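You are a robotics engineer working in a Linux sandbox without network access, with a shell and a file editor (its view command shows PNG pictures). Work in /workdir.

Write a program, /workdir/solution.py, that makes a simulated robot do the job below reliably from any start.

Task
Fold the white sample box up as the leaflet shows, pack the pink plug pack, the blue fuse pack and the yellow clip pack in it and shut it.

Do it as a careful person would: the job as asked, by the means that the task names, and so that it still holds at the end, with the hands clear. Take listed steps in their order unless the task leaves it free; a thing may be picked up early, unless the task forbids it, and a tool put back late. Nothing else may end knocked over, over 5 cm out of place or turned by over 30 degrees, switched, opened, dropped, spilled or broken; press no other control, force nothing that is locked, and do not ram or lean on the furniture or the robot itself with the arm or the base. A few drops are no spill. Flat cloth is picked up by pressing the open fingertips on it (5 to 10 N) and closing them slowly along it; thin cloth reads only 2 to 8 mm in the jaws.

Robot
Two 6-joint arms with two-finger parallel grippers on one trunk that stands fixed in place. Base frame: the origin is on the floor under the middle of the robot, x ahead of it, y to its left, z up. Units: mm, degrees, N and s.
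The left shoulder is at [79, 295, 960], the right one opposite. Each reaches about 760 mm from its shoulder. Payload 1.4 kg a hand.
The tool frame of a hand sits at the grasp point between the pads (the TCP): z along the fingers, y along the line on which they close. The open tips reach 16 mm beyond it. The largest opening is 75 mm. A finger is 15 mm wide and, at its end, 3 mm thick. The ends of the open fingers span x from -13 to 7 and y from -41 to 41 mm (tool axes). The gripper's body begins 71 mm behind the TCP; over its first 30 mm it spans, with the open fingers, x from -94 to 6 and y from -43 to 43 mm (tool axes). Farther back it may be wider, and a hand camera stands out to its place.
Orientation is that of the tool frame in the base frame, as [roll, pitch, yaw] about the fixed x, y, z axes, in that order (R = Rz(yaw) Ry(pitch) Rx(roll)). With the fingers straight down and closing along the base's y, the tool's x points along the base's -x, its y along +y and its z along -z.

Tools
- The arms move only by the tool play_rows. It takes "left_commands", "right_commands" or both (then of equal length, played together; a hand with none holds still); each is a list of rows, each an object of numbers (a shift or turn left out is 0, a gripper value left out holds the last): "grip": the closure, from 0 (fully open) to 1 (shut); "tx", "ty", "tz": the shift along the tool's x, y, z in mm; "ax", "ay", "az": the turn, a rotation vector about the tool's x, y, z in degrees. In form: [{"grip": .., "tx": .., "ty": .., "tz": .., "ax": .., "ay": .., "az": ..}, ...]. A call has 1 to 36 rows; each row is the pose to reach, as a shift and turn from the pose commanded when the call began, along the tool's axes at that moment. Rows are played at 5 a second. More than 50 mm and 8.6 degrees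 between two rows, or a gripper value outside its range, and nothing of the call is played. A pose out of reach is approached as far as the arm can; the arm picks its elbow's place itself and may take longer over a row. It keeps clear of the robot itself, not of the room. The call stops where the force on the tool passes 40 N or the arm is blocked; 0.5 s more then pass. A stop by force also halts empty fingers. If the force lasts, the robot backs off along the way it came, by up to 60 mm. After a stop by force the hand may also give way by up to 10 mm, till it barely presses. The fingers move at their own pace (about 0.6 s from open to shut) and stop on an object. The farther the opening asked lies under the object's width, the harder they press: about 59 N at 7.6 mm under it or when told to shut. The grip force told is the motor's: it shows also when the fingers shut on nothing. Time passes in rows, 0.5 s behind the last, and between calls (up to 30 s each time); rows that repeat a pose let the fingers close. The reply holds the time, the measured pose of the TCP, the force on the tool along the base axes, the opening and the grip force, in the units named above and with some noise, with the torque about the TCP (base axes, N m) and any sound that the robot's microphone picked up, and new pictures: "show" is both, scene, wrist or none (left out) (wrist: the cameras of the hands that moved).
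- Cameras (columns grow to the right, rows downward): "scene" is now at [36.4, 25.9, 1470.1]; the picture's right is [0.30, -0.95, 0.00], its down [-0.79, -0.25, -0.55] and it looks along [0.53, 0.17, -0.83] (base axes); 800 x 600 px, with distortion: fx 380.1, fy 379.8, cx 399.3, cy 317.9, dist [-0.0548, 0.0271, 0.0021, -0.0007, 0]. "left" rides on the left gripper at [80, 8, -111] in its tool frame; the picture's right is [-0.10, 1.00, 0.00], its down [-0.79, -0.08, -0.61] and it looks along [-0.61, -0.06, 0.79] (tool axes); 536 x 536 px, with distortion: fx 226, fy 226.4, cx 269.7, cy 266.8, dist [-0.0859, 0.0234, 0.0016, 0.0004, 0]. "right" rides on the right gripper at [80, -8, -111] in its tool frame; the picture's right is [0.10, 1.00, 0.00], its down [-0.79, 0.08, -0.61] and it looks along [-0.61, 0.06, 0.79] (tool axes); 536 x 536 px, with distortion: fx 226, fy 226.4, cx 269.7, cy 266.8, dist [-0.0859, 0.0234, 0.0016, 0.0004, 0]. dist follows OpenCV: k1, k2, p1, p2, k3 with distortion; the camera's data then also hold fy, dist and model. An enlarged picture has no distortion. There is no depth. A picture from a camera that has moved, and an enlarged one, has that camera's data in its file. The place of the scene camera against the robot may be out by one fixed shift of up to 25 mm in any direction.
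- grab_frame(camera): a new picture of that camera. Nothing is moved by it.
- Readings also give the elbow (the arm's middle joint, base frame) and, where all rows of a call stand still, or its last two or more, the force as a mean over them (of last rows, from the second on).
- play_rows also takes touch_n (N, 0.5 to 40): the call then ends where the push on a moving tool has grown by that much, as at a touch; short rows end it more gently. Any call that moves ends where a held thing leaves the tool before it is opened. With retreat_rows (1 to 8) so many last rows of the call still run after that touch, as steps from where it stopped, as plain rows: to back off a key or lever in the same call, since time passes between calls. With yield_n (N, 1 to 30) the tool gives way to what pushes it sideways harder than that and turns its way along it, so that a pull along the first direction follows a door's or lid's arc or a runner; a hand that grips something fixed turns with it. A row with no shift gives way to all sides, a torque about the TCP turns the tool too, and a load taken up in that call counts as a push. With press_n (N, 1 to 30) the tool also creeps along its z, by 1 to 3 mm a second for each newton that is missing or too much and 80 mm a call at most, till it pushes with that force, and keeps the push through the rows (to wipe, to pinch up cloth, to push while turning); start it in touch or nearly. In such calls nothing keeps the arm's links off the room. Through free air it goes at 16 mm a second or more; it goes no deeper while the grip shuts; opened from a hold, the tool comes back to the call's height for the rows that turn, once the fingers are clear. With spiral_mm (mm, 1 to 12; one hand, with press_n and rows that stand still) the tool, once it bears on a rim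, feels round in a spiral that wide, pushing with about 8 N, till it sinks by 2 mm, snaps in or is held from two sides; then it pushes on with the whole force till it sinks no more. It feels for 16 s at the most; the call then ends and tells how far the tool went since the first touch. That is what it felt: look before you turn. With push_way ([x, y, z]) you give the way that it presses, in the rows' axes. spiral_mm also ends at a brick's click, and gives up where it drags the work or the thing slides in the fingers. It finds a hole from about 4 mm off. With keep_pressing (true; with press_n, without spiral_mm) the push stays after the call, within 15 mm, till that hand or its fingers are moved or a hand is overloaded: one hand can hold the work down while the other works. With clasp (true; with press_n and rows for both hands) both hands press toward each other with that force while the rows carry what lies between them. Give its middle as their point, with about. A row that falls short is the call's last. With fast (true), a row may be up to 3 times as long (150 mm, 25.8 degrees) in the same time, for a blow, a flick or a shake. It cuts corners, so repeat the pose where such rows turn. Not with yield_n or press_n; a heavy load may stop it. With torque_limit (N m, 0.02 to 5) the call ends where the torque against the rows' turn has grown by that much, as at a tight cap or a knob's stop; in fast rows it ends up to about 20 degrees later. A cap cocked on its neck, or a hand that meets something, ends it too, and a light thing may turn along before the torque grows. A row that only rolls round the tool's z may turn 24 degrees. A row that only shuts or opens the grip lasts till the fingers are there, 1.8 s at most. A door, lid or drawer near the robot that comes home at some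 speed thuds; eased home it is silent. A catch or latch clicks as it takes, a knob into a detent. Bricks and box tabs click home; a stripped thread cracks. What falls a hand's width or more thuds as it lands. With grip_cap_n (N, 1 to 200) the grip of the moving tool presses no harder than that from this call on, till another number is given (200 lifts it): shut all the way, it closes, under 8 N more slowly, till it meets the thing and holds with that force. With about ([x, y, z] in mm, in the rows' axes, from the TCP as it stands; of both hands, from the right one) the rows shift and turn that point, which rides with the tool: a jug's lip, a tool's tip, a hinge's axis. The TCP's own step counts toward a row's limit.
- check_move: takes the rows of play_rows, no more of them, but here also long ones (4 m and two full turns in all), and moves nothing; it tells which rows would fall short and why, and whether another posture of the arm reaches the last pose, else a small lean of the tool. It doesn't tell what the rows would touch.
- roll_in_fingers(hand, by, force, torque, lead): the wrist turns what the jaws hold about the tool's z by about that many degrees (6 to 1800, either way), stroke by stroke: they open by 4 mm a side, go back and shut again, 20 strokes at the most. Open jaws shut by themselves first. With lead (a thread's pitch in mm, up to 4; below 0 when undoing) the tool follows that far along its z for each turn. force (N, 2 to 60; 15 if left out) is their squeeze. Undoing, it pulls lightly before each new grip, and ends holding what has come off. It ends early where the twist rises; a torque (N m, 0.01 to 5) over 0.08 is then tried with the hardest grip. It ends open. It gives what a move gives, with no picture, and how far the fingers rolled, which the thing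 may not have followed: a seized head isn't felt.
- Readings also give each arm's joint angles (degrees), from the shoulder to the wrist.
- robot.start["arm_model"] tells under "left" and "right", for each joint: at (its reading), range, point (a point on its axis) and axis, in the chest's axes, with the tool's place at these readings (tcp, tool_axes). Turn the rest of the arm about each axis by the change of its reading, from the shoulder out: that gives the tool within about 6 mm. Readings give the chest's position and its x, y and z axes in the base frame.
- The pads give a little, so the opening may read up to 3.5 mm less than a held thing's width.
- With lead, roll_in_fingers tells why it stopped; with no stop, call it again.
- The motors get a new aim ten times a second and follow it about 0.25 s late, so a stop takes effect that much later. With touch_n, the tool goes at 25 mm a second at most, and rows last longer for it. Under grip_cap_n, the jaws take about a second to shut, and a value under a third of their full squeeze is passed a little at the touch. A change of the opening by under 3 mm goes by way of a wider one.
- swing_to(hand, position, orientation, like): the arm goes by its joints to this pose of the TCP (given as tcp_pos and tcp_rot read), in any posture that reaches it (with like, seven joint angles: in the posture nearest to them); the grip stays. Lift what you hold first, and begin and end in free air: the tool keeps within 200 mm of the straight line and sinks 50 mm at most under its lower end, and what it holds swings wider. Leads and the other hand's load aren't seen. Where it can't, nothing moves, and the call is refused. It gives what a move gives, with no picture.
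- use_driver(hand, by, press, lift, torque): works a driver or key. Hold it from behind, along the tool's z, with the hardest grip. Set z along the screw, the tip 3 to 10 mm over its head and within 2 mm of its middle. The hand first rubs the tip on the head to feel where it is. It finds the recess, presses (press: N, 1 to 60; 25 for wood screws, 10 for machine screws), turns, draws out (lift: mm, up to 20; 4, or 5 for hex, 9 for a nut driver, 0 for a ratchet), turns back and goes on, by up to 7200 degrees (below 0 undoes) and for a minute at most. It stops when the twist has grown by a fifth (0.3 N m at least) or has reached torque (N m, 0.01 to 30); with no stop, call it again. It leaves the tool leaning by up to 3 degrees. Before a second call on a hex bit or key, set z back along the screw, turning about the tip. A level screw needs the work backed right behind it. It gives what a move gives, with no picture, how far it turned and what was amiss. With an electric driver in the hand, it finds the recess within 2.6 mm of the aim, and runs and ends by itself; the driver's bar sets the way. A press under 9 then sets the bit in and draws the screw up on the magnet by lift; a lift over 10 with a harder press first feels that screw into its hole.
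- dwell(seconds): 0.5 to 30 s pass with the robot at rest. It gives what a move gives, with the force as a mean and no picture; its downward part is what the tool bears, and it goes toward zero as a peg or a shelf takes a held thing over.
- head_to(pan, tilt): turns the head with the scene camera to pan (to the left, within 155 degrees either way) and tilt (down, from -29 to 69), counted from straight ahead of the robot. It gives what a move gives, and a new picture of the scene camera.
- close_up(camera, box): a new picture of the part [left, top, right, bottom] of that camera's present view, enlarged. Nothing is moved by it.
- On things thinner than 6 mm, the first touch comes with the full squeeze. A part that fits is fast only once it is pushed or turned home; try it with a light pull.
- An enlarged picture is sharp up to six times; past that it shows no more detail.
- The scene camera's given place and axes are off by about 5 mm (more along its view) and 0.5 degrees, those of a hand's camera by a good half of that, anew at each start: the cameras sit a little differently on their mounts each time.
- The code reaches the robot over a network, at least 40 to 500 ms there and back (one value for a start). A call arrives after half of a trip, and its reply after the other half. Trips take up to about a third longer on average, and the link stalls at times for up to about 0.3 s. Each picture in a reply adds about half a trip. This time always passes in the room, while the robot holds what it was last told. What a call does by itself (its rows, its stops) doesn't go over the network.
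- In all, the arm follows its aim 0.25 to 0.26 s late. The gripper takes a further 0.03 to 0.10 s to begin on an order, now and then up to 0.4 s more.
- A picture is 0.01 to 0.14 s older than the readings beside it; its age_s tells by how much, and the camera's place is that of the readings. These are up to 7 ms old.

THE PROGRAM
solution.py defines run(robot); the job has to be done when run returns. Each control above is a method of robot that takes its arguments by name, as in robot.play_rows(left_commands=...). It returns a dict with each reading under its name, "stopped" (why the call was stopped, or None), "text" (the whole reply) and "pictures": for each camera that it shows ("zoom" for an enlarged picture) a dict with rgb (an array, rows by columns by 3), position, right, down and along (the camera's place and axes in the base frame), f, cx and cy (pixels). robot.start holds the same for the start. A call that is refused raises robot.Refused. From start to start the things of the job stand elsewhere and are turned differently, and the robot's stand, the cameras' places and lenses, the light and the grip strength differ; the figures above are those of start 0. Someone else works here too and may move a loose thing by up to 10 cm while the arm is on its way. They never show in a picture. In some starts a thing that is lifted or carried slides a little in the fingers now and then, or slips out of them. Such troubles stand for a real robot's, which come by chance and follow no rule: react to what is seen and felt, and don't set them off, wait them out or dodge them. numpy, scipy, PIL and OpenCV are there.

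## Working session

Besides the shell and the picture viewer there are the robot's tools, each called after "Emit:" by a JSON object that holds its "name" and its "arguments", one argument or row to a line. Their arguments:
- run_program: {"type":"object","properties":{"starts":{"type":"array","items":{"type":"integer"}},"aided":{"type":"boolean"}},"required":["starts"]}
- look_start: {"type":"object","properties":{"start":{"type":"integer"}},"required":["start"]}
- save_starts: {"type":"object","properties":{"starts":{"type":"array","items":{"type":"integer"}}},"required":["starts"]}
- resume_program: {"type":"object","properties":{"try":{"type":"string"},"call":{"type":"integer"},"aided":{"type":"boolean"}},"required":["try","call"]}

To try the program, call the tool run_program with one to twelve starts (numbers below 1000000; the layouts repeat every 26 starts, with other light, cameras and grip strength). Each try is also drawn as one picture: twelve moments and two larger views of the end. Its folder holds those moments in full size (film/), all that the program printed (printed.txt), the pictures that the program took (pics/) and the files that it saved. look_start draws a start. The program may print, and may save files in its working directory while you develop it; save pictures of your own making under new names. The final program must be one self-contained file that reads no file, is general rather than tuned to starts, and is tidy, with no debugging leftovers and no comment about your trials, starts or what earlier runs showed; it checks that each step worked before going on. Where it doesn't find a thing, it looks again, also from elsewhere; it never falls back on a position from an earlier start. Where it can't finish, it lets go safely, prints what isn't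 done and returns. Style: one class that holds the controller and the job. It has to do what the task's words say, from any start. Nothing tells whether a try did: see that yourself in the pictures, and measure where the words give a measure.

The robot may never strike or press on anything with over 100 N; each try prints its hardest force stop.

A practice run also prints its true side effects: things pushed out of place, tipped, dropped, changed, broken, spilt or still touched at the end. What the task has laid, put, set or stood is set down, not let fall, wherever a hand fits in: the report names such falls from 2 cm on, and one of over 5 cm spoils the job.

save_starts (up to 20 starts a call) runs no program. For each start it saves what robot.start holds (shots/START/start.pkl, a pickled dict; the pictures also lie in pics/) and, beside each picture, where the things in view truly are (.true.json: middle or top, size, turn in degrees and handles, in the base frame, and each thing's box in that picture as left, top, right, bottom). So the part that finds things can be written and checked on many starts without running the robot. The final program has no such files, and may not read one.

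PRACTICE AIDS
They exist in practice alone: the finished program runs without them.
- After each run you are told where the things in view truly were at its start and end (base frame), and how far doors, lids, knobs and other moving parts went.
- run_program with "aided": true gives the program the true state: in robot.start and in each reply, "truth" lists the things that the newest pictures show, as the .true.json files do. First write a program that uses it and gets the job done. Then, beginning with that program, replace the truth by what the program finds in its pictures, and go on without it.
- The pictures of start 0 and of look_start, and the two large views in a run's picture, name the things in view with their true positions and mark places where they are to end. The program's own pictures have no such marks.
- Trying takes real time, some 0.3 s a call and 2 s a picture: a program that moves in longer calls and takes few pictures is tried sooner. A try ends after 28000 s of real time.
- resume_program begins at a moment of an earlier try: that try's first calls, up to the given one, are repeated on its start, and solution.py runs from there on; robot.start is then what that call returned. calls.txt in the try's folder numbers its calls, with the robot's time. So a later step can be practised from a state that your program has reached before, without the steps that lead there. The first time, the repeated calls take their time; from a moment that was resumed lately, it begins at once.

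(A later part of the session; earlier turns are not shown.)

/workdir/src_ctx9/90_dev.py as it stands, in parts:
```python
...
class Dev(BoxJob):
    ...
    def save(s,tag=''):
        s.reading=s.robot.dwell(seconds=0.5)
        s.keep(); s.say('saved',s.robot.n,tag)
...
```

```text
truly, parts that move: white sample box left side turns from 90 (shut) to 0 (open) degrees: -0 at the start, -0 to 134.5 on the way, 88.9 at the end; white sample box left back ear turns from 90 (shut) to 0 (open) degrees: 0 at the start, -0.6 to 157.7 on the way, 89.4 at the end; white sample box left front ear turns from 90 (shut) to 0 (open) degrees: -0 at the start, -0.7 to 140.2 on the way, 89.5 at the end; white sample box inner wall turns from 90 (shut) to 0 (open) degrees: 0 at the start, 0 to 102.1 on the way, 96.1 at the end; white sample box wall top turns from 90 (shut) to 0 (open) degrees: -0 at the start, -0 to 97.7 on the way, 82.9 at the end; white sample box back wall turns from 90 (shut) to 0 (open) degrees: -0 at the start, -0.3 to 90.7 on the way, 87 at the end; white sample box left lid wing turns from 90 (shut) to 0 (open) degrees: 0 at the start, 0 to 159.2 on the way, 94 at the end; white sample box front wall turns from 90 (shut) to 0 (open) degrees: -0 at the start, -0.1 to 90.7 on the way, 89.3 at the end
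Broke an attempt off: the left hand was stopped
The box is folded, packed and shut.

start 307: the program ran to its end; ended at 1666 s after 550 calls; force stops 0; side effects: none; picture: runs/084_start307/film.png
truly, at the start (base frame, mm): white sample box middle [494.0, 3.0, 751.0], turned 27.0 degrees; pink plug pack middle [407.0, -154.0, 759.0], turned -62.0 degrees; white sample box inside top [493.0, 5.0, 753.0], turned 27.0 degrees; blue fuse pack middle [544.0, -240.0, 759.0], turned -15.0 degrees; yellow clip pack middle [592.0, -160.0, 759.0], turned -90.0 degrees; blue trial plug middle [455.0, -315.0, 794.0], turned -90.0 degrees; white sample box left back ear middle [374.0, 35.0, 751.0], turned to 0.0 degrees (shut 90.0, open 0.0); white sample box left lid wing middle [345.0, 112.0, 751.0], turned to 0.0 degrees (shut 90.0, open 0.0); white sample box left front ear middle [450.0, -115.0, 751.0], turned to -0.0 degrees (shut 90.0, open 0.0); white sample box left side middle [411.0, -39.0, 751.0], turned to 0.0 degrees (shut 90.0, open 0.0); red trial plug middle [455.0, -380.0, 794.0], turned -90.0 degrees; white sample box lid middle [420.0, 147.0, 751.0], turned to -0.0 degrees (shut 90.0, open 0.0); white sample box back wall middle [456.0, 77.0, 751.0], turned to -0.0 degrees (shut 90.0, open 0.0); white sample box lid flap middle [387.0, 212.0, 751.0], turned to 0.0 degrees (shut 90.0, open 0.0); white twin adaptor middle [557.0, -350.0, 786.0], turned -90.0 degrees; white sample box wall top middle [543.0, -93.0, 751.0], turned to -0.0 degrees (shut 90.0, open 0.0)
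truly, at the end (base frame, mm): white sample box middle [491.0, 7.0, 751.0], turned 27.0 degrees; white sample box inside top [491.0, 9.0, 753.0], turned 27.0 degrees; red trial plug middle [455.0, -380.0, 794.0], turned -90.0 degrees; orange pilot light middle [440.0, -540.0, 789.0], turned -90.0 degrees; blue trial plug middle [455.0, -315.0, 794.0], turned -90.0 degrees; pin fit test work board middle [510.0, -540.0, 765.0], turned -90.0 degrees; white twin adaptor middle [557.0, -350.0, 786.0], turned -90.0 degrees; pin fit tester middle [558.0, -540.0, 780.0], turned -90.0 degrees; white sample box back wall middle [462.0, 63.0, 773.0], turned to 87.2 degrees (shut 90.0, open 0.0); white sample box right back ear middle [506.0, 81.0, 773.0], turned to 89.6 degrees (shut 90.0, open 0.0); white sample box left back ear middle [422.0, 37.0, 773.0], turned to 89.6 degrees (shut 90.0, open 0.0)
truly, parts that move: white sample box left back ear turns from 90 (shut) to 0 (open) degrees: 0 at the start, 0 to 153.2 on the way, 89.6 at the end; white sample box left lid wing turns from 90 (shut) to 0 (open) degrees: 0 at the start, 0 to 158.8 on the way, 93.8 at the end; white sample box left front ear turns from 90 (shut) to 0 (open) degrees: -0 at the start, -0 to 149.2 on the way, 89.5 at the end; white sample box left side turns from 90 (shut) to 0 (open) degrees: 0 at the start, 0 to 129.8 on the way, 89.3 at the end; white sample box lid turns from 90 (shut) to 0 (open) degrees: -0 at the start, -0.2 to 94.1 on the way, 94 at the end; white sample box back wall turns from 90 (shut) to 0 (open) degrees: -0 at the start, -0.3 to 90.6 on the way, 87.2 at the end; white sample box lid flap turns from 90 (shut) to 0 (open) degrees: 0 at the start, 0 to 115.4 on the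 way, 85.5 at the end; white sample box wall top turns from 90 (shut) to 0 (open) degrees: -0 at the start, -0 to 97.2 on the way, 85.5 at the end
Broke an attempt off: the right hand was stopped
The box is folded, packed and shut.

start 309: the program ran to its end; ended at 1454 s after 521 calls; force stops 0; side effects: none; picture: runs/084_start309/film.png
truly, at the start (base frame, mm): white sample box middle [426.0, 180.0, 751.0], turned -2.0 degrees; pink plug pack middle [416.0, -124.0, 759.0], turned -14.0 degrees; white sample box inside top [426.0, 182.0, 753.0], turned -2.0 degrees; blue fuse pack middle [362.0, -31.0, 759.0], turned 107.0 degrees; yellow clip pack middle [501.0, -32.0, 759.0], turned -112.0 degrees; white sample box left side middle [333.0, 184.0, 751.0], turned to -0.0 degrees (shut 90.0, open 0.0); white sample box left back ear middle [336.0, 267.0, 751.0], turned to 0.0 degrees (shut 90.0, open 0.0); white sample box left front ear middle [329.0, 99.0, 751.0], turned to -0.0 degrees (shut 90.0, open 0.0); orange pilot light middle [390.0, -440.0, 789.0], turned -90.0 degrees; white sample box back wall middle [429.0, 264.0, 751.0], turned to -0.0 degrees (shut 90.0, open 0.0); white sample box front wall middle [422.0, 97.0, 751.0], turned to -0.0 degrees (shut 90.0, open 0.0); white sample box wall top middle [421.0, 72.0, 751.0], turned to -0.0 degrees (shut 90.0, open 0.0); white sample box left lid wing middle [350.0, 348.0, 751.0], turned to 0.0 degrees (shut 90.0, open 0.0); white sample box inner wall middle [420.0, 48.0, 751.0], turned to 0.0 degrees (shut 90.0, open 0.0); white sample box right side middle [519.0, 176.0, 751.0], turned to -0.0 degrees (shut 90.0, open 0.0); white sample box lid middle [433.0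, 342.0, 751.0], turned to -0.0 degrees (shut 90.0, open 0.0)
truly, at the end (base frame, mm): white sample box middle [403.0, 175.0, 751.0], turned 9.0 degrees; pink plug pack middle [423.0, 201.0, 762.0], turned 9.0 degrees; white sample box inside top [403.0, 176.0, 753.0], turned 9.0 degrees; blue fuse pack middle [432.0, 155.0, 762.0], turned -170.0 degrees; yellow clip pack middle [366.0, 160.0, 762.0], turned -81.0 degrees; orange pilot light middle [390.0, -440.0, 789.0], turned -90.0 degrees; white sample box left back ear middle [347.0, 225.0, 773.0], turned to 89.4 degrees (shut 90.0, open 0.0); white sample box back wall middle [393.0, 237.0, 773.0], turned to 87.0 degrees (shut 90.0, open 0.0); red trial plug middle [405.0, -280.0, 794.0], turned -90.0 degrees; white sample box right back ear middle [440.0, 240.0, 773.0], turned to 89.3 degrees (shut 90.0, open 0.0); white sample box lid middle [402.0, 182.0, 796.0], turned to 91.7 degrees (shut 90.0, open 0.0); white sample box left lid wing middle [337.0, 168.0, 780.0], turned to 92.8 degrees (shut 90.0, open 0.0); white sample box left side middle [332.0, 163.0, 773.0], turned to 88.9 degrees (shut 90.0, open 0.0); pin fit test work board middle [460.0, -440.0, 765.0], turned -90.0 degrees; blue trial plug middle [405.0, -215.0, 794.0], turned -90.0 degrees; white sample box right lid wing middle [467.0, 189.0, 780.0], turned to 96.2 degrees (shut 90.0, open 0.0)
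truly, parts that move: white sample box left side turns from 90 (shut) to 0 (open) degrees: -0 at the start, -0 to 133.7 on the way, 88.9 at the end; white sample box left back ear turns from 90 (shut) to 0 (open) degrees: 0 at the start, -0.1 to 158.6 on the way, 89.4 at the end; white sample box left front ear turns from 90 (shut) to 0 (open) degrees: -0 at the start, -0 to 141.8 on the way, 89.5 at the end; white sample box back wall turns from 90 (shut) to 0 (open) degrees: -0 at the start, -0.2 to 90.7 on the way, 87 at the end; white sample box front wall turns from 90 (shut) to 0 (open) degrees: -0 at the start, -0 to 90.7 on the way, 89.3 at the end; white sample box wall top turns from 90 (shut) to 0 (open) degrees: -0 at the start, -0 to 96.6 on the way, 83.3 at the end; white sample box left lid wing turns from 90 (shut) to 0 (open) degrees: 0 at the start, 0 to 157.7 on the way, 92.8 at the end; white sample box inner wall turns from 90 (shut) to 0 (open) degrees: 0 at the start, 0 to 106.9 on the way, 95.7 at the end
Broke an attempt off: the left hand was stopped
The box is folded, packed and shut.

start 311: the program ran to its end; ended at 1697 s after 646 calls; force stops 0; side effects: none; picture: runs/084_start311/film.png
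truly, at the start (base frame, mm): white sample box middle [484.0, 199.0, 751.0], turned 24.0 degrees; pink plug pack middle [451.0, -76.0, 759.0], turned 94.0 degrees; white sample box inside top [483.0, 201.0, 753.0], turned 24.0 degrees; blue fuse pack middle [513.0, -9.0, 759.0], turned -68.0 degrees; yellow clip pack middle [578.0, -8.0, 759.0], turned -97.0 degrees; blue trial plug middle [455.0, -165.0, 794.0], turned -90.0 degrees; red trial plug middle [455.0, -230.0, 794.0], turned -90.0 degrees; white sample box left back ear middle [365.0, 237.0, 751.0], turned to 0.0 degrees (shut 90.0, open 0.0); white sample box left side middle [398.0, 161.0, 751.0], turned to -0.0 degrees (shut 90.0, open 0.0); white sample box left lid wing middle [341.0, 316.0, 751.0], turned to 0.0 degrees (shut 90.0, open 0.0); white sample box back wall middle [450.0, 275.0, 751.0], turned to -0.0 degrees (shut 90.0, open 0.0); white sample box lid middle [418.0, 347.0, 751.0], turned to -0.0 degrees (shut 90.0, open 0.0); white sample box left front ear middle [433.0, 84.0, 751.0], turned to -0.0 degrees (shut 90.0, open 0.0); white twin adaptor middle [557.0, -200.0, 786.0], turned -90.0 degrees; white sample box lid flap middle [388.0, 414.0, 751.0], turned to 0.0 degrees (shut 90.0, open 0.0); white sample box front wall middle [517.0, 123.0, 751.0], turned to -0.0 degrees (shut 90.0, open 0.0)
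truly, at the end (base frame, mm): white sample box middle [434.0, 131.0, 751.0], turned 16.0 degrees; blue fuse pack middle [413.0, 98.0, 762.0], turned -165.0 degrees; yellow clip pack middle [468.0, 133.0, 762.0], turned -74.0 degrees; orange pilot light middle [440.0, -390.0, 789.0], turned -90.0 degrees; white sample box back wall middle [416.0, 192.0, 773.0], turned to 87.0 degrees (shut 90.0, open 0.0); white sample box lid middle [432.0, 138.0, 796.0], turned to 91.8 degrees (shut 90.0, open 0.0); white sample box left lid wing middle [370.0, 117.0, 780.0], turned to 95.5 degrees (shut 90.0, open 0.0); red trial plug middle [455.0, -230.0, 794.0], turned -90.0 degrees; white sample box left side middle [365.0, 111.0, 773.0], turned to 88.9 degrees (shut 90.0, open 0.0); pin fit test work board middle [510.0, -390.0, 765.0], turned -90.0 degrees; white sample box right side middle [503.0, 152.0, 773.0], turned to 88.9 degrees (shut 90.0, open 0.0); white sample box wall top middle [451.0, 75.0, 795.0], turned to 85.3 degrees (shut 90.0, open 0.0); pin fit tester middle [558.0, -390.0, 780.0], turned -90.0 degrees; blue trial plug middle [455.0, -165.0, 794.0], turned -90.0 degrees; white sample box inner wall middle [450.0, 79.0, 774.0], turned to 93.8 degrees (shut 90.0, open 0.0); white sample box front wall middle [452.0, 72.0, 773.0], turned to 89.3 degrees (shut 90.0, open 0.0)
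truly, parts that move: white sample box left back ear turns from 90 (shut) to 0 (open) degrees: 0 at the start, -0.1 to 158.5 on the way, 89.3 at the end; white sample box left side turns from 90 (shut) to 0 (open) degrees: -0 at the start, -0 to 131.1 on the way, 88.9 at the end; white sample box left lid wing turns from 90 (shut) to 0 (open) degrees: 0 at the start, 0 to 161.4 on the way, 95.5 at the end; white sample box back wall turns from 90 (shut) to 0 (open) degrees: -0 at the start, -0.5 to 90.7 on the way, 87 at the end; white sample box lid turns from 90 (shut) to 0 (open) degrees: -0 at the start, -0.1 to 91.8 on the way, 91.8 at the end; white sample box left front ear turns from 90 (shut) to 0 (open) degrees: -0 at the start, -0.1 to 142.6 on the way, 89.5 at the end; white sample box lid flap turns from 90 (shut) to 0 (open) degrees: 0 at the start, 0 to 113.5 on the way, 87.4 at the end; white sample box front wall turns from 90 (shut) to 0 (open) degrees: -0 at the start, -0 to 90.7 on the way, 89.3 at the end
Broke an attempt off: the left hand was stopped
Broke an attempt off: the left hand was stopped
The box is folded, packed and shut.

start 313: the program ran to its end; ended at 1624 s after 537 calls; force stops 0; side effects: none; picture: runs/084_start313/film.png
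truly, at the start (base frame, mm): white sample box middle [523.0, 91.0, 751.0], turned 6.0 degrees; pink plug pack middle [409.0, -108.0, 759.0], turned -138.0 degrees; white sample box inside top [523.0, 93.0, 753.0], turned 6.0 degrees; blue fuse pack middle [497.0, -134.0, 759.0], turned -69.0 degrees; yellow clip pack middle [582.0, -147.0, 759.0], turned -74.0 degrees; blue trial plug middle [455.0, -265.0, 794.0], turned -90.0 degrees; white sample box left side middle [430.0, 82.0, 751.0], turned to 0.0 degrees (shut 90.0, open 0.0); white sample box left back ear middle [422.0, 164.0, 751.0], turned to 0.0 degrees (shut 90.0, open 0.0); red trial plug middle [455.0, -330.0, 794.0], turned -90.0 degrees; white sample box left front ear middle [439.0, -3.0, 751.0], turned to -0.0 degrees (shut 90.0, open 0.0); white sample box left lid wing middle [423.0, 246.0, 752.0], turned to 0.0 degrees (shut 90.0, open 0.0); white twin adaptor middle [557.0, -300.0, 786.0], turned -90.0 degrees; white sample box back wall middle [514.0, 174.0, 751.0], turned to 0.0 degrees (shut 90.0, open 0.0); white sample box inner wall middle [537.0, -41.0, 751.0], turned to -0.0 degrees (shut 90.0, open 0.0); white sample box front wall middle [532.0, 9.0, 751.0], turned to 0.0 degrees (shut 90.0, open 0.0); white sample box wall top middle [534.0, -16.0, 751.0], turned to -0.0 degrees (shut 90.0, open 0.0)
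truly, at the end (base frame, mm): white sample box middle [448.0, 94.0, 751.0], turned 18.0 degrees; pink plug pack middle [419.0, 110.0, 762.0], turned 19.0 degrees; white sample box inside top [448.0, 96.0, 753.0], turned 18.0 degrees; blue fuse pack middle [434.0, 61.0, 762.0], turned -164.0 degrees; yellow clip pack middle [484.0, 93.0, 762.0], turned -72.0 degrees; orange pilot light middle [440.0, -490.0, 789.0], turned -90.0 degrees; red trial plug middle [455.0, -330.0, 794.0], turned -90.0 degrees; blue trial plug middle [455.0, -265.0, 794.0], turned -90.0 degrees; white sample box back wall middle [429.0, 154.0, 773.0], turned to 86.9 degrees (shut 90.0, open 0.0); white sample box left back ear middle [385.0, 135.0, 773.0], turned to 89.3 degrees (shut 90.0, open 0.0); white sample box right back ear middle [475.0, 164.0, 773.0], turned to 89.3 degrees (shut 90.0, open 0.0); pin fit test work board middle [510.0, -490.0, 765.0], turned -90.0 degrees; white sample box lid middle [446.0, 101.0, 796.0], turned to 91.7 degrees (shut 90.0, open 0.0); pin fit tester middle [558.0, -490.0, 780.0], turned -90.0 degrees; white sample box left lid wing middle [385.0, 78.0, 780.0], turned to 95.9 degrees (shut 90.0, open 0.0); white sample box left side middle [380.0, 72.0, 773.0], turned to 88.9 degrees (shut 90.0, open 0.0)
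truly, parts that move: white sample box left side turns from 90 (shut) to 0 (open) degrees: 0 at the start, 0 to 136.1 on the way, 88.9 at the end; white sample box left back ear turns from 90 (shut) to 0 (open) degrees: 0 at the start, -3.5 to 159.9 on the way, 89.3 at the end; white sample box left front ear turns from 90 (shut) to 0 (open) degrees: -0 at the start, -3.6 to 148.1 on the way, 89.5 at the end; white sample box left lid wing turns from 90 (shut) to 0 (open) degrees: 0 at the start, 0 to 162.5 on the way, 95.9 at the end; white sample box back wall turns from 90 (shut) to 0 (open) degrees: 0 at the start, -0.2 to 90.6 on the way, 86.9 at the end; white sample box inner wall turns from 90 (shut) to 0 (open) degrees: -0 at the start, -0.7 to 109.3 on the way, 93.8 at the end; white sample box front wall turns from 90 (shut) to 0 (open) degrees: 0 at the start, -0.1 to 90.6 on the way, 89.3 at the end; white sample box wall top turns from 90 (shut) to 0 (open) degrees: -0 at the start, -0 to 98.5 on the way, 85.2 at the end
Broke an attempt off: the left hand was stopped
Broke an attempt off: the left hand was stopped
The box is folded, packed and shut.

start 315: the program ran to its end; ended at 1622 s after 555 calls; force stops 0; side effects: none; picture: runs/084_start315/film.png
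truly, at the start (base frame, mm): white sample box middle [494.0, 110.0, 751.0], turned 20.0 degrees; pink plug pack middle [465.0, -152.0, 759.0], turned -113.0 degrees; white sample box inside top [493.0, 112.0, 753.0], turned 20.0 degrees; blue fuse pack middle [382.0, -93.0, 759.0], turned -161.0 degrees; yellow clip pack middle [562.0, -111.0, 759.0], turned -81.0 degrees; blue trial plug middle [455.0, -265.0, 794.0], turned -90.0 degrees; red trial plug middle [455.0, -330.0, 794.0], turned -90.0 degrees; white sample box left back ear middle [378.0, 156.0, 751.0], turned to 0.0 degrees (shut 90.0, open 0.0); white sample box left side middle [406.0, 79.0, 751.0], turned to 0.0 degrees (shut 90.0, open 0.0); white twin adaptor middle [557.0, -300.0, 786.0], turned -90.0 degrees; white sample box left lid wing middle [360.0, 236.0, 751.0], turned to 0.0 degrees (shut 90.0, open 0.0); white sample box left front ear middle [436.0, -2.0, 751.0], turned to -0.0 degrees (shut 90.0, open 0.0); white sample box back wall middle [465.0, 189.0, 751.0], turned to -0.0 degrees (shut 90.0, open 0.0); white sample box inner wall middle [539.0, -14.0, 751.0], turned to 0.0 degrees (shut 90.0, open 0.0); white sample box lid middle [439.0, 262.0, 751.0], turned to -0.0 degrees (shut 90.0, open 0.0); orange pilot light middle [440.0, -490.0, 789.0], turned -90.0 degrees
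truly, at the end (base frame, mm): white sample box middle [463.0, 93.0, 751.0], turned 29.0 degrees; pink plug pack middle [449.0, 62.0, 762.0], turned -151.0 degrees; white sample box inside top [462.0, 95.0, 753.0], turned 29.0 degrees; blue fuse pack middle [424.0, 106.0, 762.0], turned -152.0 degrees; yellow clip pack middle [488.0, 119.0, 762.0], turned -61.0 degrees; orange pilot light middle [440.0, -490.0, 789.0], turned -90.0 degrees; red trial plug middle [455.0, -330.0, 794.0], turned -90.0 degrees; blue trial plug middle [455.0, -265.0, 794.0], turned -90.0 degrees; white sample box back wall middle [433.0, 148.0, 773.0], turned to 87.0 degrees (shut 90.0, open 0.0); pin fit test work board middle [510.0, -490.0, 765.0], turned -90.0 degrees; white sample box lid middle [460.0, 100.0, 795.0], turned to 92.3 degrees (shut 90.0, open 0.0); pin fit tester middle [558.0, -490.0, 780.0], turned -90.0 degrees; white twin adaptor middle [557.0, -300.0, 786.0], turned -90.0 degrees; white sample box left lid wing middle [403.0, 65.0, 779.0], turned to 93.4 degrees (shut 90.0, open 0.0); white sample box right side middle [526.0, 128.0, 773.0], turned to 89.0 degrees (shut 90.0, open 0.0); white sample box left side middle [400.0, 59.0, 773.0], turned to 89.0 degrees (shut 90.0, open 0.0)
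truly, parts that move: white sample box left back ear turns from 90 (shut) to 0 (open) degrees: 0 at the start, 0 to 154.8 on the way, 89.4 at the end; white sample box left side turns from 90 (shut) to 0 (open) degrees: 0 at the start, 0 to 131.2 on the way, 89 at the end; white sample box left lid wing turns from 90 (shut) to 0 (open) degrees: 0 at the start, 0 to 158.2 on the way, 93.4 at the end; white sample box left front ear turns from 90 (shut) to 0 (open) degrees: -0 at the start, -0 to 147 on the way, 89.5 at the end; white sample box back wall turns from 90 (shut) to 0 (open) degrees: -0 at the start, -0.4 to 90.7 on the way, 87 at the end; white sample box inner wall turns from 90 (shut) to 0 (open) degrees: 0 at the start, 0 to 110.1 on the way, 95.5 at the end; white sample box lid turns from 90 (shut) to 0 (open) degrees: -0 at the start, -0.1 to 92.3 on the way, 92.3 at the end; white sample box lid flap turns from 90 (shut) to 0 (open) degrees: 0 at the start, 0 to 105.4 on the way, 87.1 at the end
Broke an attempt off: the right hand was stopped
Broke an attempt off: the right hand was stopped
The box is folded, packed and shut.

start 317: the program ran to its end; ended at 1359 s after 540 calls; force stops 1, the hardest at 40 N; side effects: none; picture: runs/084_start317/film.png
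truly, at the start (base frame, mm): white sample box middle [423.0, 189.0, 751.0], turned 12.0 degrees; pink plug pack middle [380.0, -50.0, 759.0], turned -110.0 degrees; white sample box inside top [422.0, 190.0, 753.0], turned 12.0 degrees; blue fuse pack middle [460.0, -130.0, 759.0], turned 178.0 degrees; yellow clip pack middle [494.0, -60.0, 759.0], turned -109.0 degrees; blue trial plug middle [405.0, -215.0, 794.0], turned -90.0 degrees; red trial plug middle [405.0, -280.0, 794.0], turned -90.0 degrees; white sample box left side middle [331.0, 170.0, 751.0], turned to -0.0 degrees (shut 90.0, open 0.0); white sample box left front ear middle [349.0, 86.0, 751.0], turned to -0.0 degrees (shut 90.0, open 0.0); white sample box left back ear middle [315.0, 251.0, 751.0], turned to 0.0 degrees (shut 90.0, open 0.0); white twin adaptor middle [507.0, -250.0, 786.0], turned -90.0 degrees; white sample box front wall middle [439.0, 107.0, 751.0], turned to -0.0 degrees (shut 90.0, open 0.0); white sample box back wall middle [406.0, 270.0, 751.0], turned to -0.0 degrees (shut 90.0, open 0.0); white sample box wall top middle [444.0, 83.0, 751.0], turned to -0.0 degrees (shut 90.0, open 0.0); white sample box left lid wing middle [308.0, 332.0, 751.0], turned to 0.0 degrees (shut 90.0, open 0.0); white sample box inner wall middle [449.0, 59.0, 751.0], turned to 0.0 degrees (shut 90.0, open 0.0)
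truly, at the end (base frame, mm): white sample box middle [412.0, 170.0, 751.0], turned 15.0 degrees; pink plug pack middle [379.0, 190.0, 762.0], turned -166.0 degrees; white sample box inside top [411.0, 172.0, 753.0], turned 15.0 degrees; blue fuse pack middle [393.0, 140.0, 762.0], turned -164.0 degrees; yellow clip pack middle [446.0, 171.0, 762.0], turned -76.0 degrees; orange pilot light middle [390.0, -440.0, 789.0], turned -90.0 degrees; white sample box back wall middle [395.0, 231.0, 773.0], turned to 87.0 degrees (shut 90.0, open 0.0); white sample box left back ear middle [350.0, 214.0, 773.0], turned to 89.4 degrees (shut 90.0, open 0.0); red trial plug middle [405.0, -280.0, 794.0], turned -90.0 degrees; white sample box right back ear middle [442.0, 239.0, 773.0], turned to 89.4 degrees (shut 90.0, open 0.0); white sample box lid middle [410.0, 177.0, 795.0], turned to 92.6 degrees (shut 90.0, open 0.0); pin fit test work board middle [460.0, -440.0, 765.0], turned -90.0 degrees; white sample box left lid wing middle [347.0, 157.0, 779.0], turned to 93.6 degrees (shut 90.0, open 0.0); blue trial plug middle [405.0, -215.0, 794.0], turned -90.0 degrees; white sample box left side middle [342.0, 151.0, 773.0], turned to 89.0 degrees (shut 90.0, open 0.0); white sample box right lid wing middle [473.0, 192.0, 779.0], turned to 96.3 degrees (shut 90.0, open 0.0)
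truly, parts that move: white sample box left side turns from 90 (shut) to 0 (open) degrees: -0 at the start, -0 to 130.4 on the way, 89 at the end; white sample box left front ear turns from 90 (shut) to 0 (open) degrees: -0 at the start, -0 to 141.5 on the way, 89.5 at the end; white sample box left back ear turns from 90 (shut) to 0 (open) degrees: 0 at the start, 0 to 158.5 on the way, 89.4 at the end; white sample box front wall turns from 90 (shut) to 0 (open) degrees: -0 at the start, -0.1 to 90.7 on the way, 89.3 at the end; white sample box back wall turns from 90 (shut) to 0 (open) degrees: -0 at the start, -0.3 to 90.8 on the way, 87 at the end; white sample box wall top turns from 90 (shut) to 0 (open) degrees: -0 at the start, -0 to 97.6 on the way, 85.6 at the end; white sample box left lid wing turns from 90 (shut) to 0 (open) degrees: 0 at the start, 0 to 159 on the way, 93.6 at the end; white sample box inner wall turns from 90 (shut) to 0 (open) degrees: 0 at the start, 0 to 101.7 on the way, 93.4 at the end
Broke an attempt off: the left hand was stopped
Broke an attempt off: the left hand was stopped
Broke an attempt off: the left hand was stopped
The box is folded, packed and shut.

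start 319: the program ran to its end; ended at 1627 s after 579 calls; force stops 2, the hardest at 40 N; side effects: none; picture: runs/084_start319/film.png
truly, at the start (base frame, mm): white sample box middle [458.0, 43.0, 751.0], turned -5.0 degrees; pink plug pack middle [357.0, -225.0, 759.0], turned -95.0 degrees; white sample box inside top [458.0, 44.0, 753.0], turned -5.0 degrees; blue fuse pack middle [452.0, -289.0, 759.0], turned 8.0 degrees; yellow clip pack middle [484.0, -187.0, 759.0], turned -68.0 degrees; blue trial plug middle [405.0, -365.0, 794.0], turned -90.0 degrees; red trial plug middle [405.0, -430.0, 794.0], turned -90.0 degrees; white sample box left side middle [365.0, 50.0, 751.0], turned to -0.0 degrees (shut 90.0, open 0.0); white sample box left front ear middle [358.0, -35.0, 751.0], turned to -0.0 degrees (shut 90.0, open 0.0); white twin adaptor middle [507.0, -400.0, 786.0], turned -90.0 degrees; white sample box left back ear middle [372.0, 133.0, 751.0], turned to 0.0 degrees (shut 90.0, open 0.0); white sample box front wall middle [451.0, -40.0, 751.0], turned to -0.0 degrees (shut 90.0, open 0.0); white sample box wall top middle [449.0, -65.0, 751.0], turned to -0.0 degrees (shut 90.0, open 0.0); white sample box inner wall middle [447.0, -90.0, 751.0], turned to 0.0 degrees (shut 90.0, open 0.0); white sample box back wall middle [465.0, 126.0, 751.0], turned to -0.0 degrees (shut 90.0, open 0.0); white sample box left lid wing middle [389.0, 213.0, 751.0], turned to 0.0 degrees (shut 90.0, open 0.0)
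truly, at the end (base frame, mm): white sample box middle [454.0, 40.0, 751.0], turned 0.0 degrees; white sample box inside top [454.0, 42.0, 753.0], turned 0.0 degrees; red trial plug middle [405.0, -430.0, 794.0], turned -90.0 degrees; blue trial plug middle [405.0, -365.0, 794.0], turned -90.0 degrees; orange pilot light middle [390.0, -590.0, 789.0], turned -90.0 degrees; white twin adaptor middle [507.0, -400.0, 786.0], turned -90.0 degrees; pin fit test work board middle [460.0, -590.0, 765.0], turned -90.0 degrees; pin fit tester middle [508.0, -590.0, 780.0], turned -90.0 degrees; white sample box left back ear middle [406.0, 99.0, 773.0], turned to 89.3 degrees (shut 90.0, open 0.0); white sample box back wall middle [454.0, 103.0, 773.0], turned to 87.0 degrees (shut 90.0, open 0.0); white sample box right back ear middle [501.0, 99.0, 773.0], turned to 89.3 degrees (shut 90.0, open 0.0); white sample box left lid wing middle [389.0, 44.0, 780.0], turned to 97.3 degrees (shut 90.0, open 0.0); white sample box lid middle [454.0, 47.0, 795.0], turned to 92.0 degrees (shut 90.0, open 0.0); white sample box left side middle [382.0, 40.0, 773.0], turned to 89.0 degrees (shut 90.0, open 0.0)
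truly, parts that move: white sample box left side turns from 90 (shut) to 0 (open) degrees: -0 at the start, -0 to 134.1 on the way, 89 at the end; white sample box left front ear turns from 90 (shut) to 0 (open) degrees: -0 at the start, -0.1 to 144.9 on the way, 89.5 at the end; white sample box left back ear turns from 90 (shut) to 0 (open) degrees: 0 at the start, -0.2 to 159.2 on the way, 89.3 at the end; white sample box front wall turns from 90 (shut) to 0 (open) degrees: -0 at the start, -0 to 90.7 on the way, 89.3 at the end; white sample box wall top turns from 90 (shut) to 0 (open) degrees: -0 at the start, -0 to 98 on the way, 87.9 at the end; white sample box inner wall turns from 90 (shut) to 0 (open) degrees: 0 at the start, 0 to 108.5 on the way, 91.2 at the end; white sample box back wall turns from 90 (shut) to 0 (open) degrees: -0 at the start, -0.3 to 90.7 on the way, 87 at the end; white sample box left lid wing turns from 90 (shut) to 0 (open) degrees: 0 at the start, 0 to 165 on the way, 97.3 at the end
Broke an attempt off: the left hand was stopped
Broke an attempt off: the left hand was stopped
The box is folded, packed and shut.

start 321: the program ran to its end; ended at 1951 s after 629 calls; force stops 0; side effects: none; picture: runs/084_start321/film.png
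truly, at the start (base frame, mm): white sample box middle [549.0, 150.0, 751.0], turned 26.0 degrees; pink plug pack middle [502.0, -50.0, 759.0], turned -83.0 degrees; white sample box inside top [548.0, 151.0, 753.0], turned 26.0 degrees; blue fuse pack middle [547.0, -133.0, 759.0], turned -83.0 degrees; yellow clip pack middle [610.0, -67.0, 759.0], turned -86.0 degrees; white sample box left lid wing middle [403.0, 261.0, 751.0], turned to 0.0 degrees (shut 90.0, open 0.0); white sample box left back ear middle [429.0, 184.0, 751.0], turned to 0.0 degrees (shut 90.0, open 0.0); white sample box left side middle [465.0, 109.0, 751.0], turned to -0.0 degrees (shut 90.0, open 0.0); blue trial plug middle [505.0, -215.0, 794.0], turned -90.0 degrees; white sample box lid middle [478.0, 295.0, 751.0], turned to -0.0 degrees (shut 90.0, open 0.0); white sample box back wall middle [513.0, 225.0, 751.0], turned to -0.0 degrees (shut 90.0, open 0.0); white sample box lid flap middle [446.0, 361.0, 751.0], turned to 0.0 degrees (shut 90.0, open 0.0); red trial plug middle [505.0, -280.0, 794.0], turned -90.0 degrees; white sample box left front ear middle [502.0, 33.0, 751.0], turned to -0.0 degrees (shut 90.0, open 0.0); white sample box right lid wing middle [552.0, 333.0, 751.0], turned to 0.0 degrees (shut 90.0, open 0.0); white sample box right back ear middle [596.0, 265.0, 751.0], turned to 0.0 degrees (shut 90.0, open 0.0)
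truly, at the end (base frame, mm): white sample box middle [493.0, 99.0, 751.0], turned 17.0 degrees; pink plug pack middle [473.0, 69.0, 762.0], turned -161.0 degrees; white sample box inside top [493.0, 101.0, 753.0], turned 17.0 degrees; blue fuse pack middle [458.0, 118.0, 762.0], turned 15.0 degrees; yellow clip pack middle [523.0, 121.0, 762.0], turned -73.0 degrees; orange pilot light middle [490.0, -440.0, 789.0], turned -90.0 degrees; white sample box back wall middle [474.0, 159.0, 773.0], turned to 87.4 degrees (shut 90.0, open 0.0); red trial plug middle [505.0, -280.0, 794.0], turned -90.0 degrees; white sample box lid middle [491.0, 106.0, 791.0], turned to 95.9 degrees (shut 90.0, open 0.0); white sample box left lid wing middle [428.0, 84.0, 775.0], turned to 91.9 degrees (shut 90.0, open 0.0); blue trial plug middle [505.0, -215.0, 794.0], turned -90.0 degrees; white sample box left side middle [425.0, 78.0, 773.0], turned to 89.8 degrees (shut 90.0, open 0.0); pin fit test work board middle [560.0, -440.0, 765.0], turned -90.0 degrees; white sample box right side middle [561.0, 121.0, 773.0], turned to 89.8 degrees (shut 90.0, open 0.0); pin fit tester middle [608.0, -440.0, 780.0], turned -90.0 degrees; white sample box wall top middle [511.0, 43.0, 795.0], turned to 81.8 degrees (shut 90.0, open 0.0)
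truly, parts that move: white sample box left lid wing turns from 90 (shut) to 0 (open) degrees: 0 at the start, 0 to 155.3 on the way, 91.9 at the end; white sample box left back ear turns from 90 (shut) to 0 (open) degrees: 0 at the start, 0 to 155.9 on the way, 90.2 at the end; white sample box left side turns from 90 (shut) to 0 (open) degrees: -0 at the start, -0 to 132 on the way, 89.8 at the end; white sample box lid turns from 90 (shut) to 0 (open) degrees: -0 at the start, -0.2 to 95.9 on the way, 95.9 at the end; white sample box back wall turns from 90 (shut) to 0 (open) degrees: -0 at the start, -0.3 to 90.7 on the way, 87.4 at the end; white sample box lid flap turns from 90 (shut) to 0 (open) degrees: 0 at the start, 0 to 106.8 on the way, 83.6 at the end; white sample box left front ear turns from 90 (shut) to 0 (open) degrees: -0 at the start, -0 to 152.2 on the way, 89.5 at the end; white sample box right lid wing turns from 90 (shut) to 0 (open) degrees: 0 at the start, 0 to 163 on the way, 96.8 at the end
The box is folded, packed and shut.

start 323: the program ran to its end; ended at 1980 s after 711 calls; force stops 1, the hardest at 40 N; side effects: none; picture: runs/084_start323/film.png
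truly, at the start (base frame, mm): white sample box middle [404.0, 164.0, 751.0], turned 11.0 degrees; pink plug pack middle [315.0, -57.0, 759.0], turned -41.0 degrees; white sample box inside top [404.0, 166.0, 753.0], turned 11.0 degrees; blue fuse pack middle [354.0, -150.0, 759.0], turned 176.0 degrees; yellow clip pack middle [400.0, -82.0, 759.0], turned -77.0 degrees; blue trial plug middle [355.0, -215.0, 794.0], turned -90.0 degrees; white sample box left side middle [312.0, 146.0, 751.0], turned to -0.0 degrees (shut 90.0, open 0.0); white sample box left back ear middle [297.0, 227.0, 751.0], turned to 0.0 degrees (shut 90.0, open 0.0); white sample box back wall middle [388.0, 246.0, 751.0], turned to -0.0 degrees (shut 90.0, open 0.0); white sample box left front ear middle [329.0, 62.0, 751.0], turned to -0.0 degrees (shut 90.0, open 0.0); white sample box front wall middle [420.0, 82.0, 751.0], turned to -0.0 degrees (shut 90.0, open 0.0); red trial plug middle [355.0, -280.0, 794.0], turned -90.0 degrees; white sample box left lid wing middle [291.0, 309.0, 751.0], turned to 0.0 degrees (shut 90.0, open 0.0); white sample box lid middle [373.0, 322.0, 751.0], turned to -0.0 degrees (shut 90.0, open 0.0); white sample box wall top middle [425.0, 58.0, 751.0], turned to -0.0 degrees (shut 90.0, open 0.0); white sample box right side middle [495.0, 182.0, 751.0], turned to -0.0 degrees (shut 90.0, open 0.0)
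truly, at the end (base frame, mm): white sample box middle [390.0, 168.0, 751.0], turned 18.0 degrees; pink plug pack middle [361.0, 185.0, 762.0], turned 19.0 degrees; white sample box inside top [389.0, 170.0, 753.0], turned 18.0 degrees; blue fuse pack middle [371.0, 138.0, 762.0], turned -163.0 degrees; yellow clip pack middle [427.0, 168.0, 762.0], turned -73.0 degrees; orange pilot light middle [340.0, -440.0, 789.0], turned -90.0 degrees; red trial plug middle [355.0, -280.0, 794.0], turned -90.0 degrees; white sample box back wall middle [371.0, 228.0, 773.0], turned to 87.0 degrees (shut 90.0, open 0.0); pin fit test work board middle [410.0, -440.0, 765.0], turned -90.0 degrees; white sample box right back ear middle [417.0, 238.0, 773.0], turned to 89.3 degrees (shut 90.0, open 0.0); white sample box left back ear middle [327.0, 209.0, 773.0], turned to 89.3 degrees (shut 90.0, open 0.0); pin fit tester middle [458.0, -440.0, 780.0], turned -90.0 degrees; white sample box lid middle [388.0, 175.0, 795.0], turned to 92.1 degrees (shut 90.0, open 0.0); blue trial plug middle [355.0, -215.0, 794.0], turned -90.0 degrees; white sample box left lid wing middle [326.0, 152.0, 780.0], turned to 93.9 degrees (shut 90.0, open 0.0); white sample box right side middle [458.0, 190.0, 773.0], turned to 89.0 degrees (shut 90.0, open 0.0)
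truly, parts that move: white sample box left side turns from 90 (shut) to 0 (open) degrees: -0 at the start, -0 to 133.1 on the way, 89 at the end; white sample box left back ear turns from 90 (shut) to 0 (open) degrees: 0 at the start, 0 to 155.1 on the way, 89.3 at the end; white sample box back wall turns from 90 (shut) to 0 (open) degrees: -0 at the start, -0.7 to 90.7 on the way, 87 at the end; white sample box left front ear turns from 90 (shut) to 0 (open) degrees: -0 at the start, -0 to 143 on the way, 89.5 at the end; white sample box front wall turns from 90 (shut) to 0 (open) degrees: -0 at the start, -0.1 to 90.7 on the way, 89.3 at the end; white sample box left lid wing turns from 90 (shut) to 0 (open) degrees: 0 at the start, 0 to 160.1 on the way, 93.9 at the end; white sample box lid turns from 90 (shut) to 0 (open) degrees: -0 at the start, -0.3 to 92.1 on the way, 92.1 at the end; white sample box wall top turns from 90 (shut) to 0 (open) degrees: -0 at the start, -0 to 97.2 on the way, 85.1 at the end
Broke an attempt off: the left hand was stopped
Broke an attempt off: the left hand was stopped
Broke an attempt off: the pink plug pack is not where it was
The box is folded, packed and shut.
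```

```bash
cd /workdir; cat > /tmp/e.py <<'E'
import glob,cv2,numpy as np
from PIL import Image, ImageDraw
S=list(range(301,324,2))
W=Image.new('RGB',(2100,1080))
for i,s in enumerate(S):
    F=sorted(glob.glob(f'runs/084_start{s}/pics/*_zoom.png'),key=lambda f:int(f.split('/')[-1].split('_')[0]))
    for k,f in enumerate((F[-4],F[-2])):
        im=Image.open(f); im.thumbnail((350,270)); ImageDraw.Draw(im).text((5,5),str(s),fill=(255,0,0)); W.paste(im,((i%3*2+k)*350,i//3*270))
W.save('/tmp/m.png')
E
python3 /tmp/e.py; sed -n 1,20p solution.py; grep -n -i 'start [0-9]\|trial\|debug\|earlier\|TODO\|truth\|runs\b' solution.py; grep -n 'print(' solution.py; cmp solution.py final_084.py && echo same
```

```text
"""Fold the white sample box, pack the three packs in it and shut it.

Frames: "base" is the robot's; "table" lies in the table top where the flat blank was first seen; "box" rides
on the underside of the box's floor, with y toward the lid and z up. Units are mm, degrees and N.
"""
from functools import cache
from itertools import product

import cv2
import numpy as np
from numpy.linalg import inv, norm
from scipy.ndimage import map_coordinates
from scipy.optimize import least_squares
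from scipy.spatial.distance import cdist
from scipy.spatial.transform import Rotation

HANDS = ("left", "right")

# The arm's links, and its joints' ranges from the shoulder to the wrist.
SHOULDER_OUT, UPPER_ARM, FOREARM, ELBOW_BEND, WRIST_LINK = 20.0, 264.0, 252.2, 13.76, 74.0
610:                print("Parking again:", why)
1102:            print("Broke an attempt off:", why)
2088:                print("Stopped: %s. Not done: %s." % (why, ", ".join(name for name, _ in steps)))
2091:        print("The box is folded, packed and shut.")
same
```

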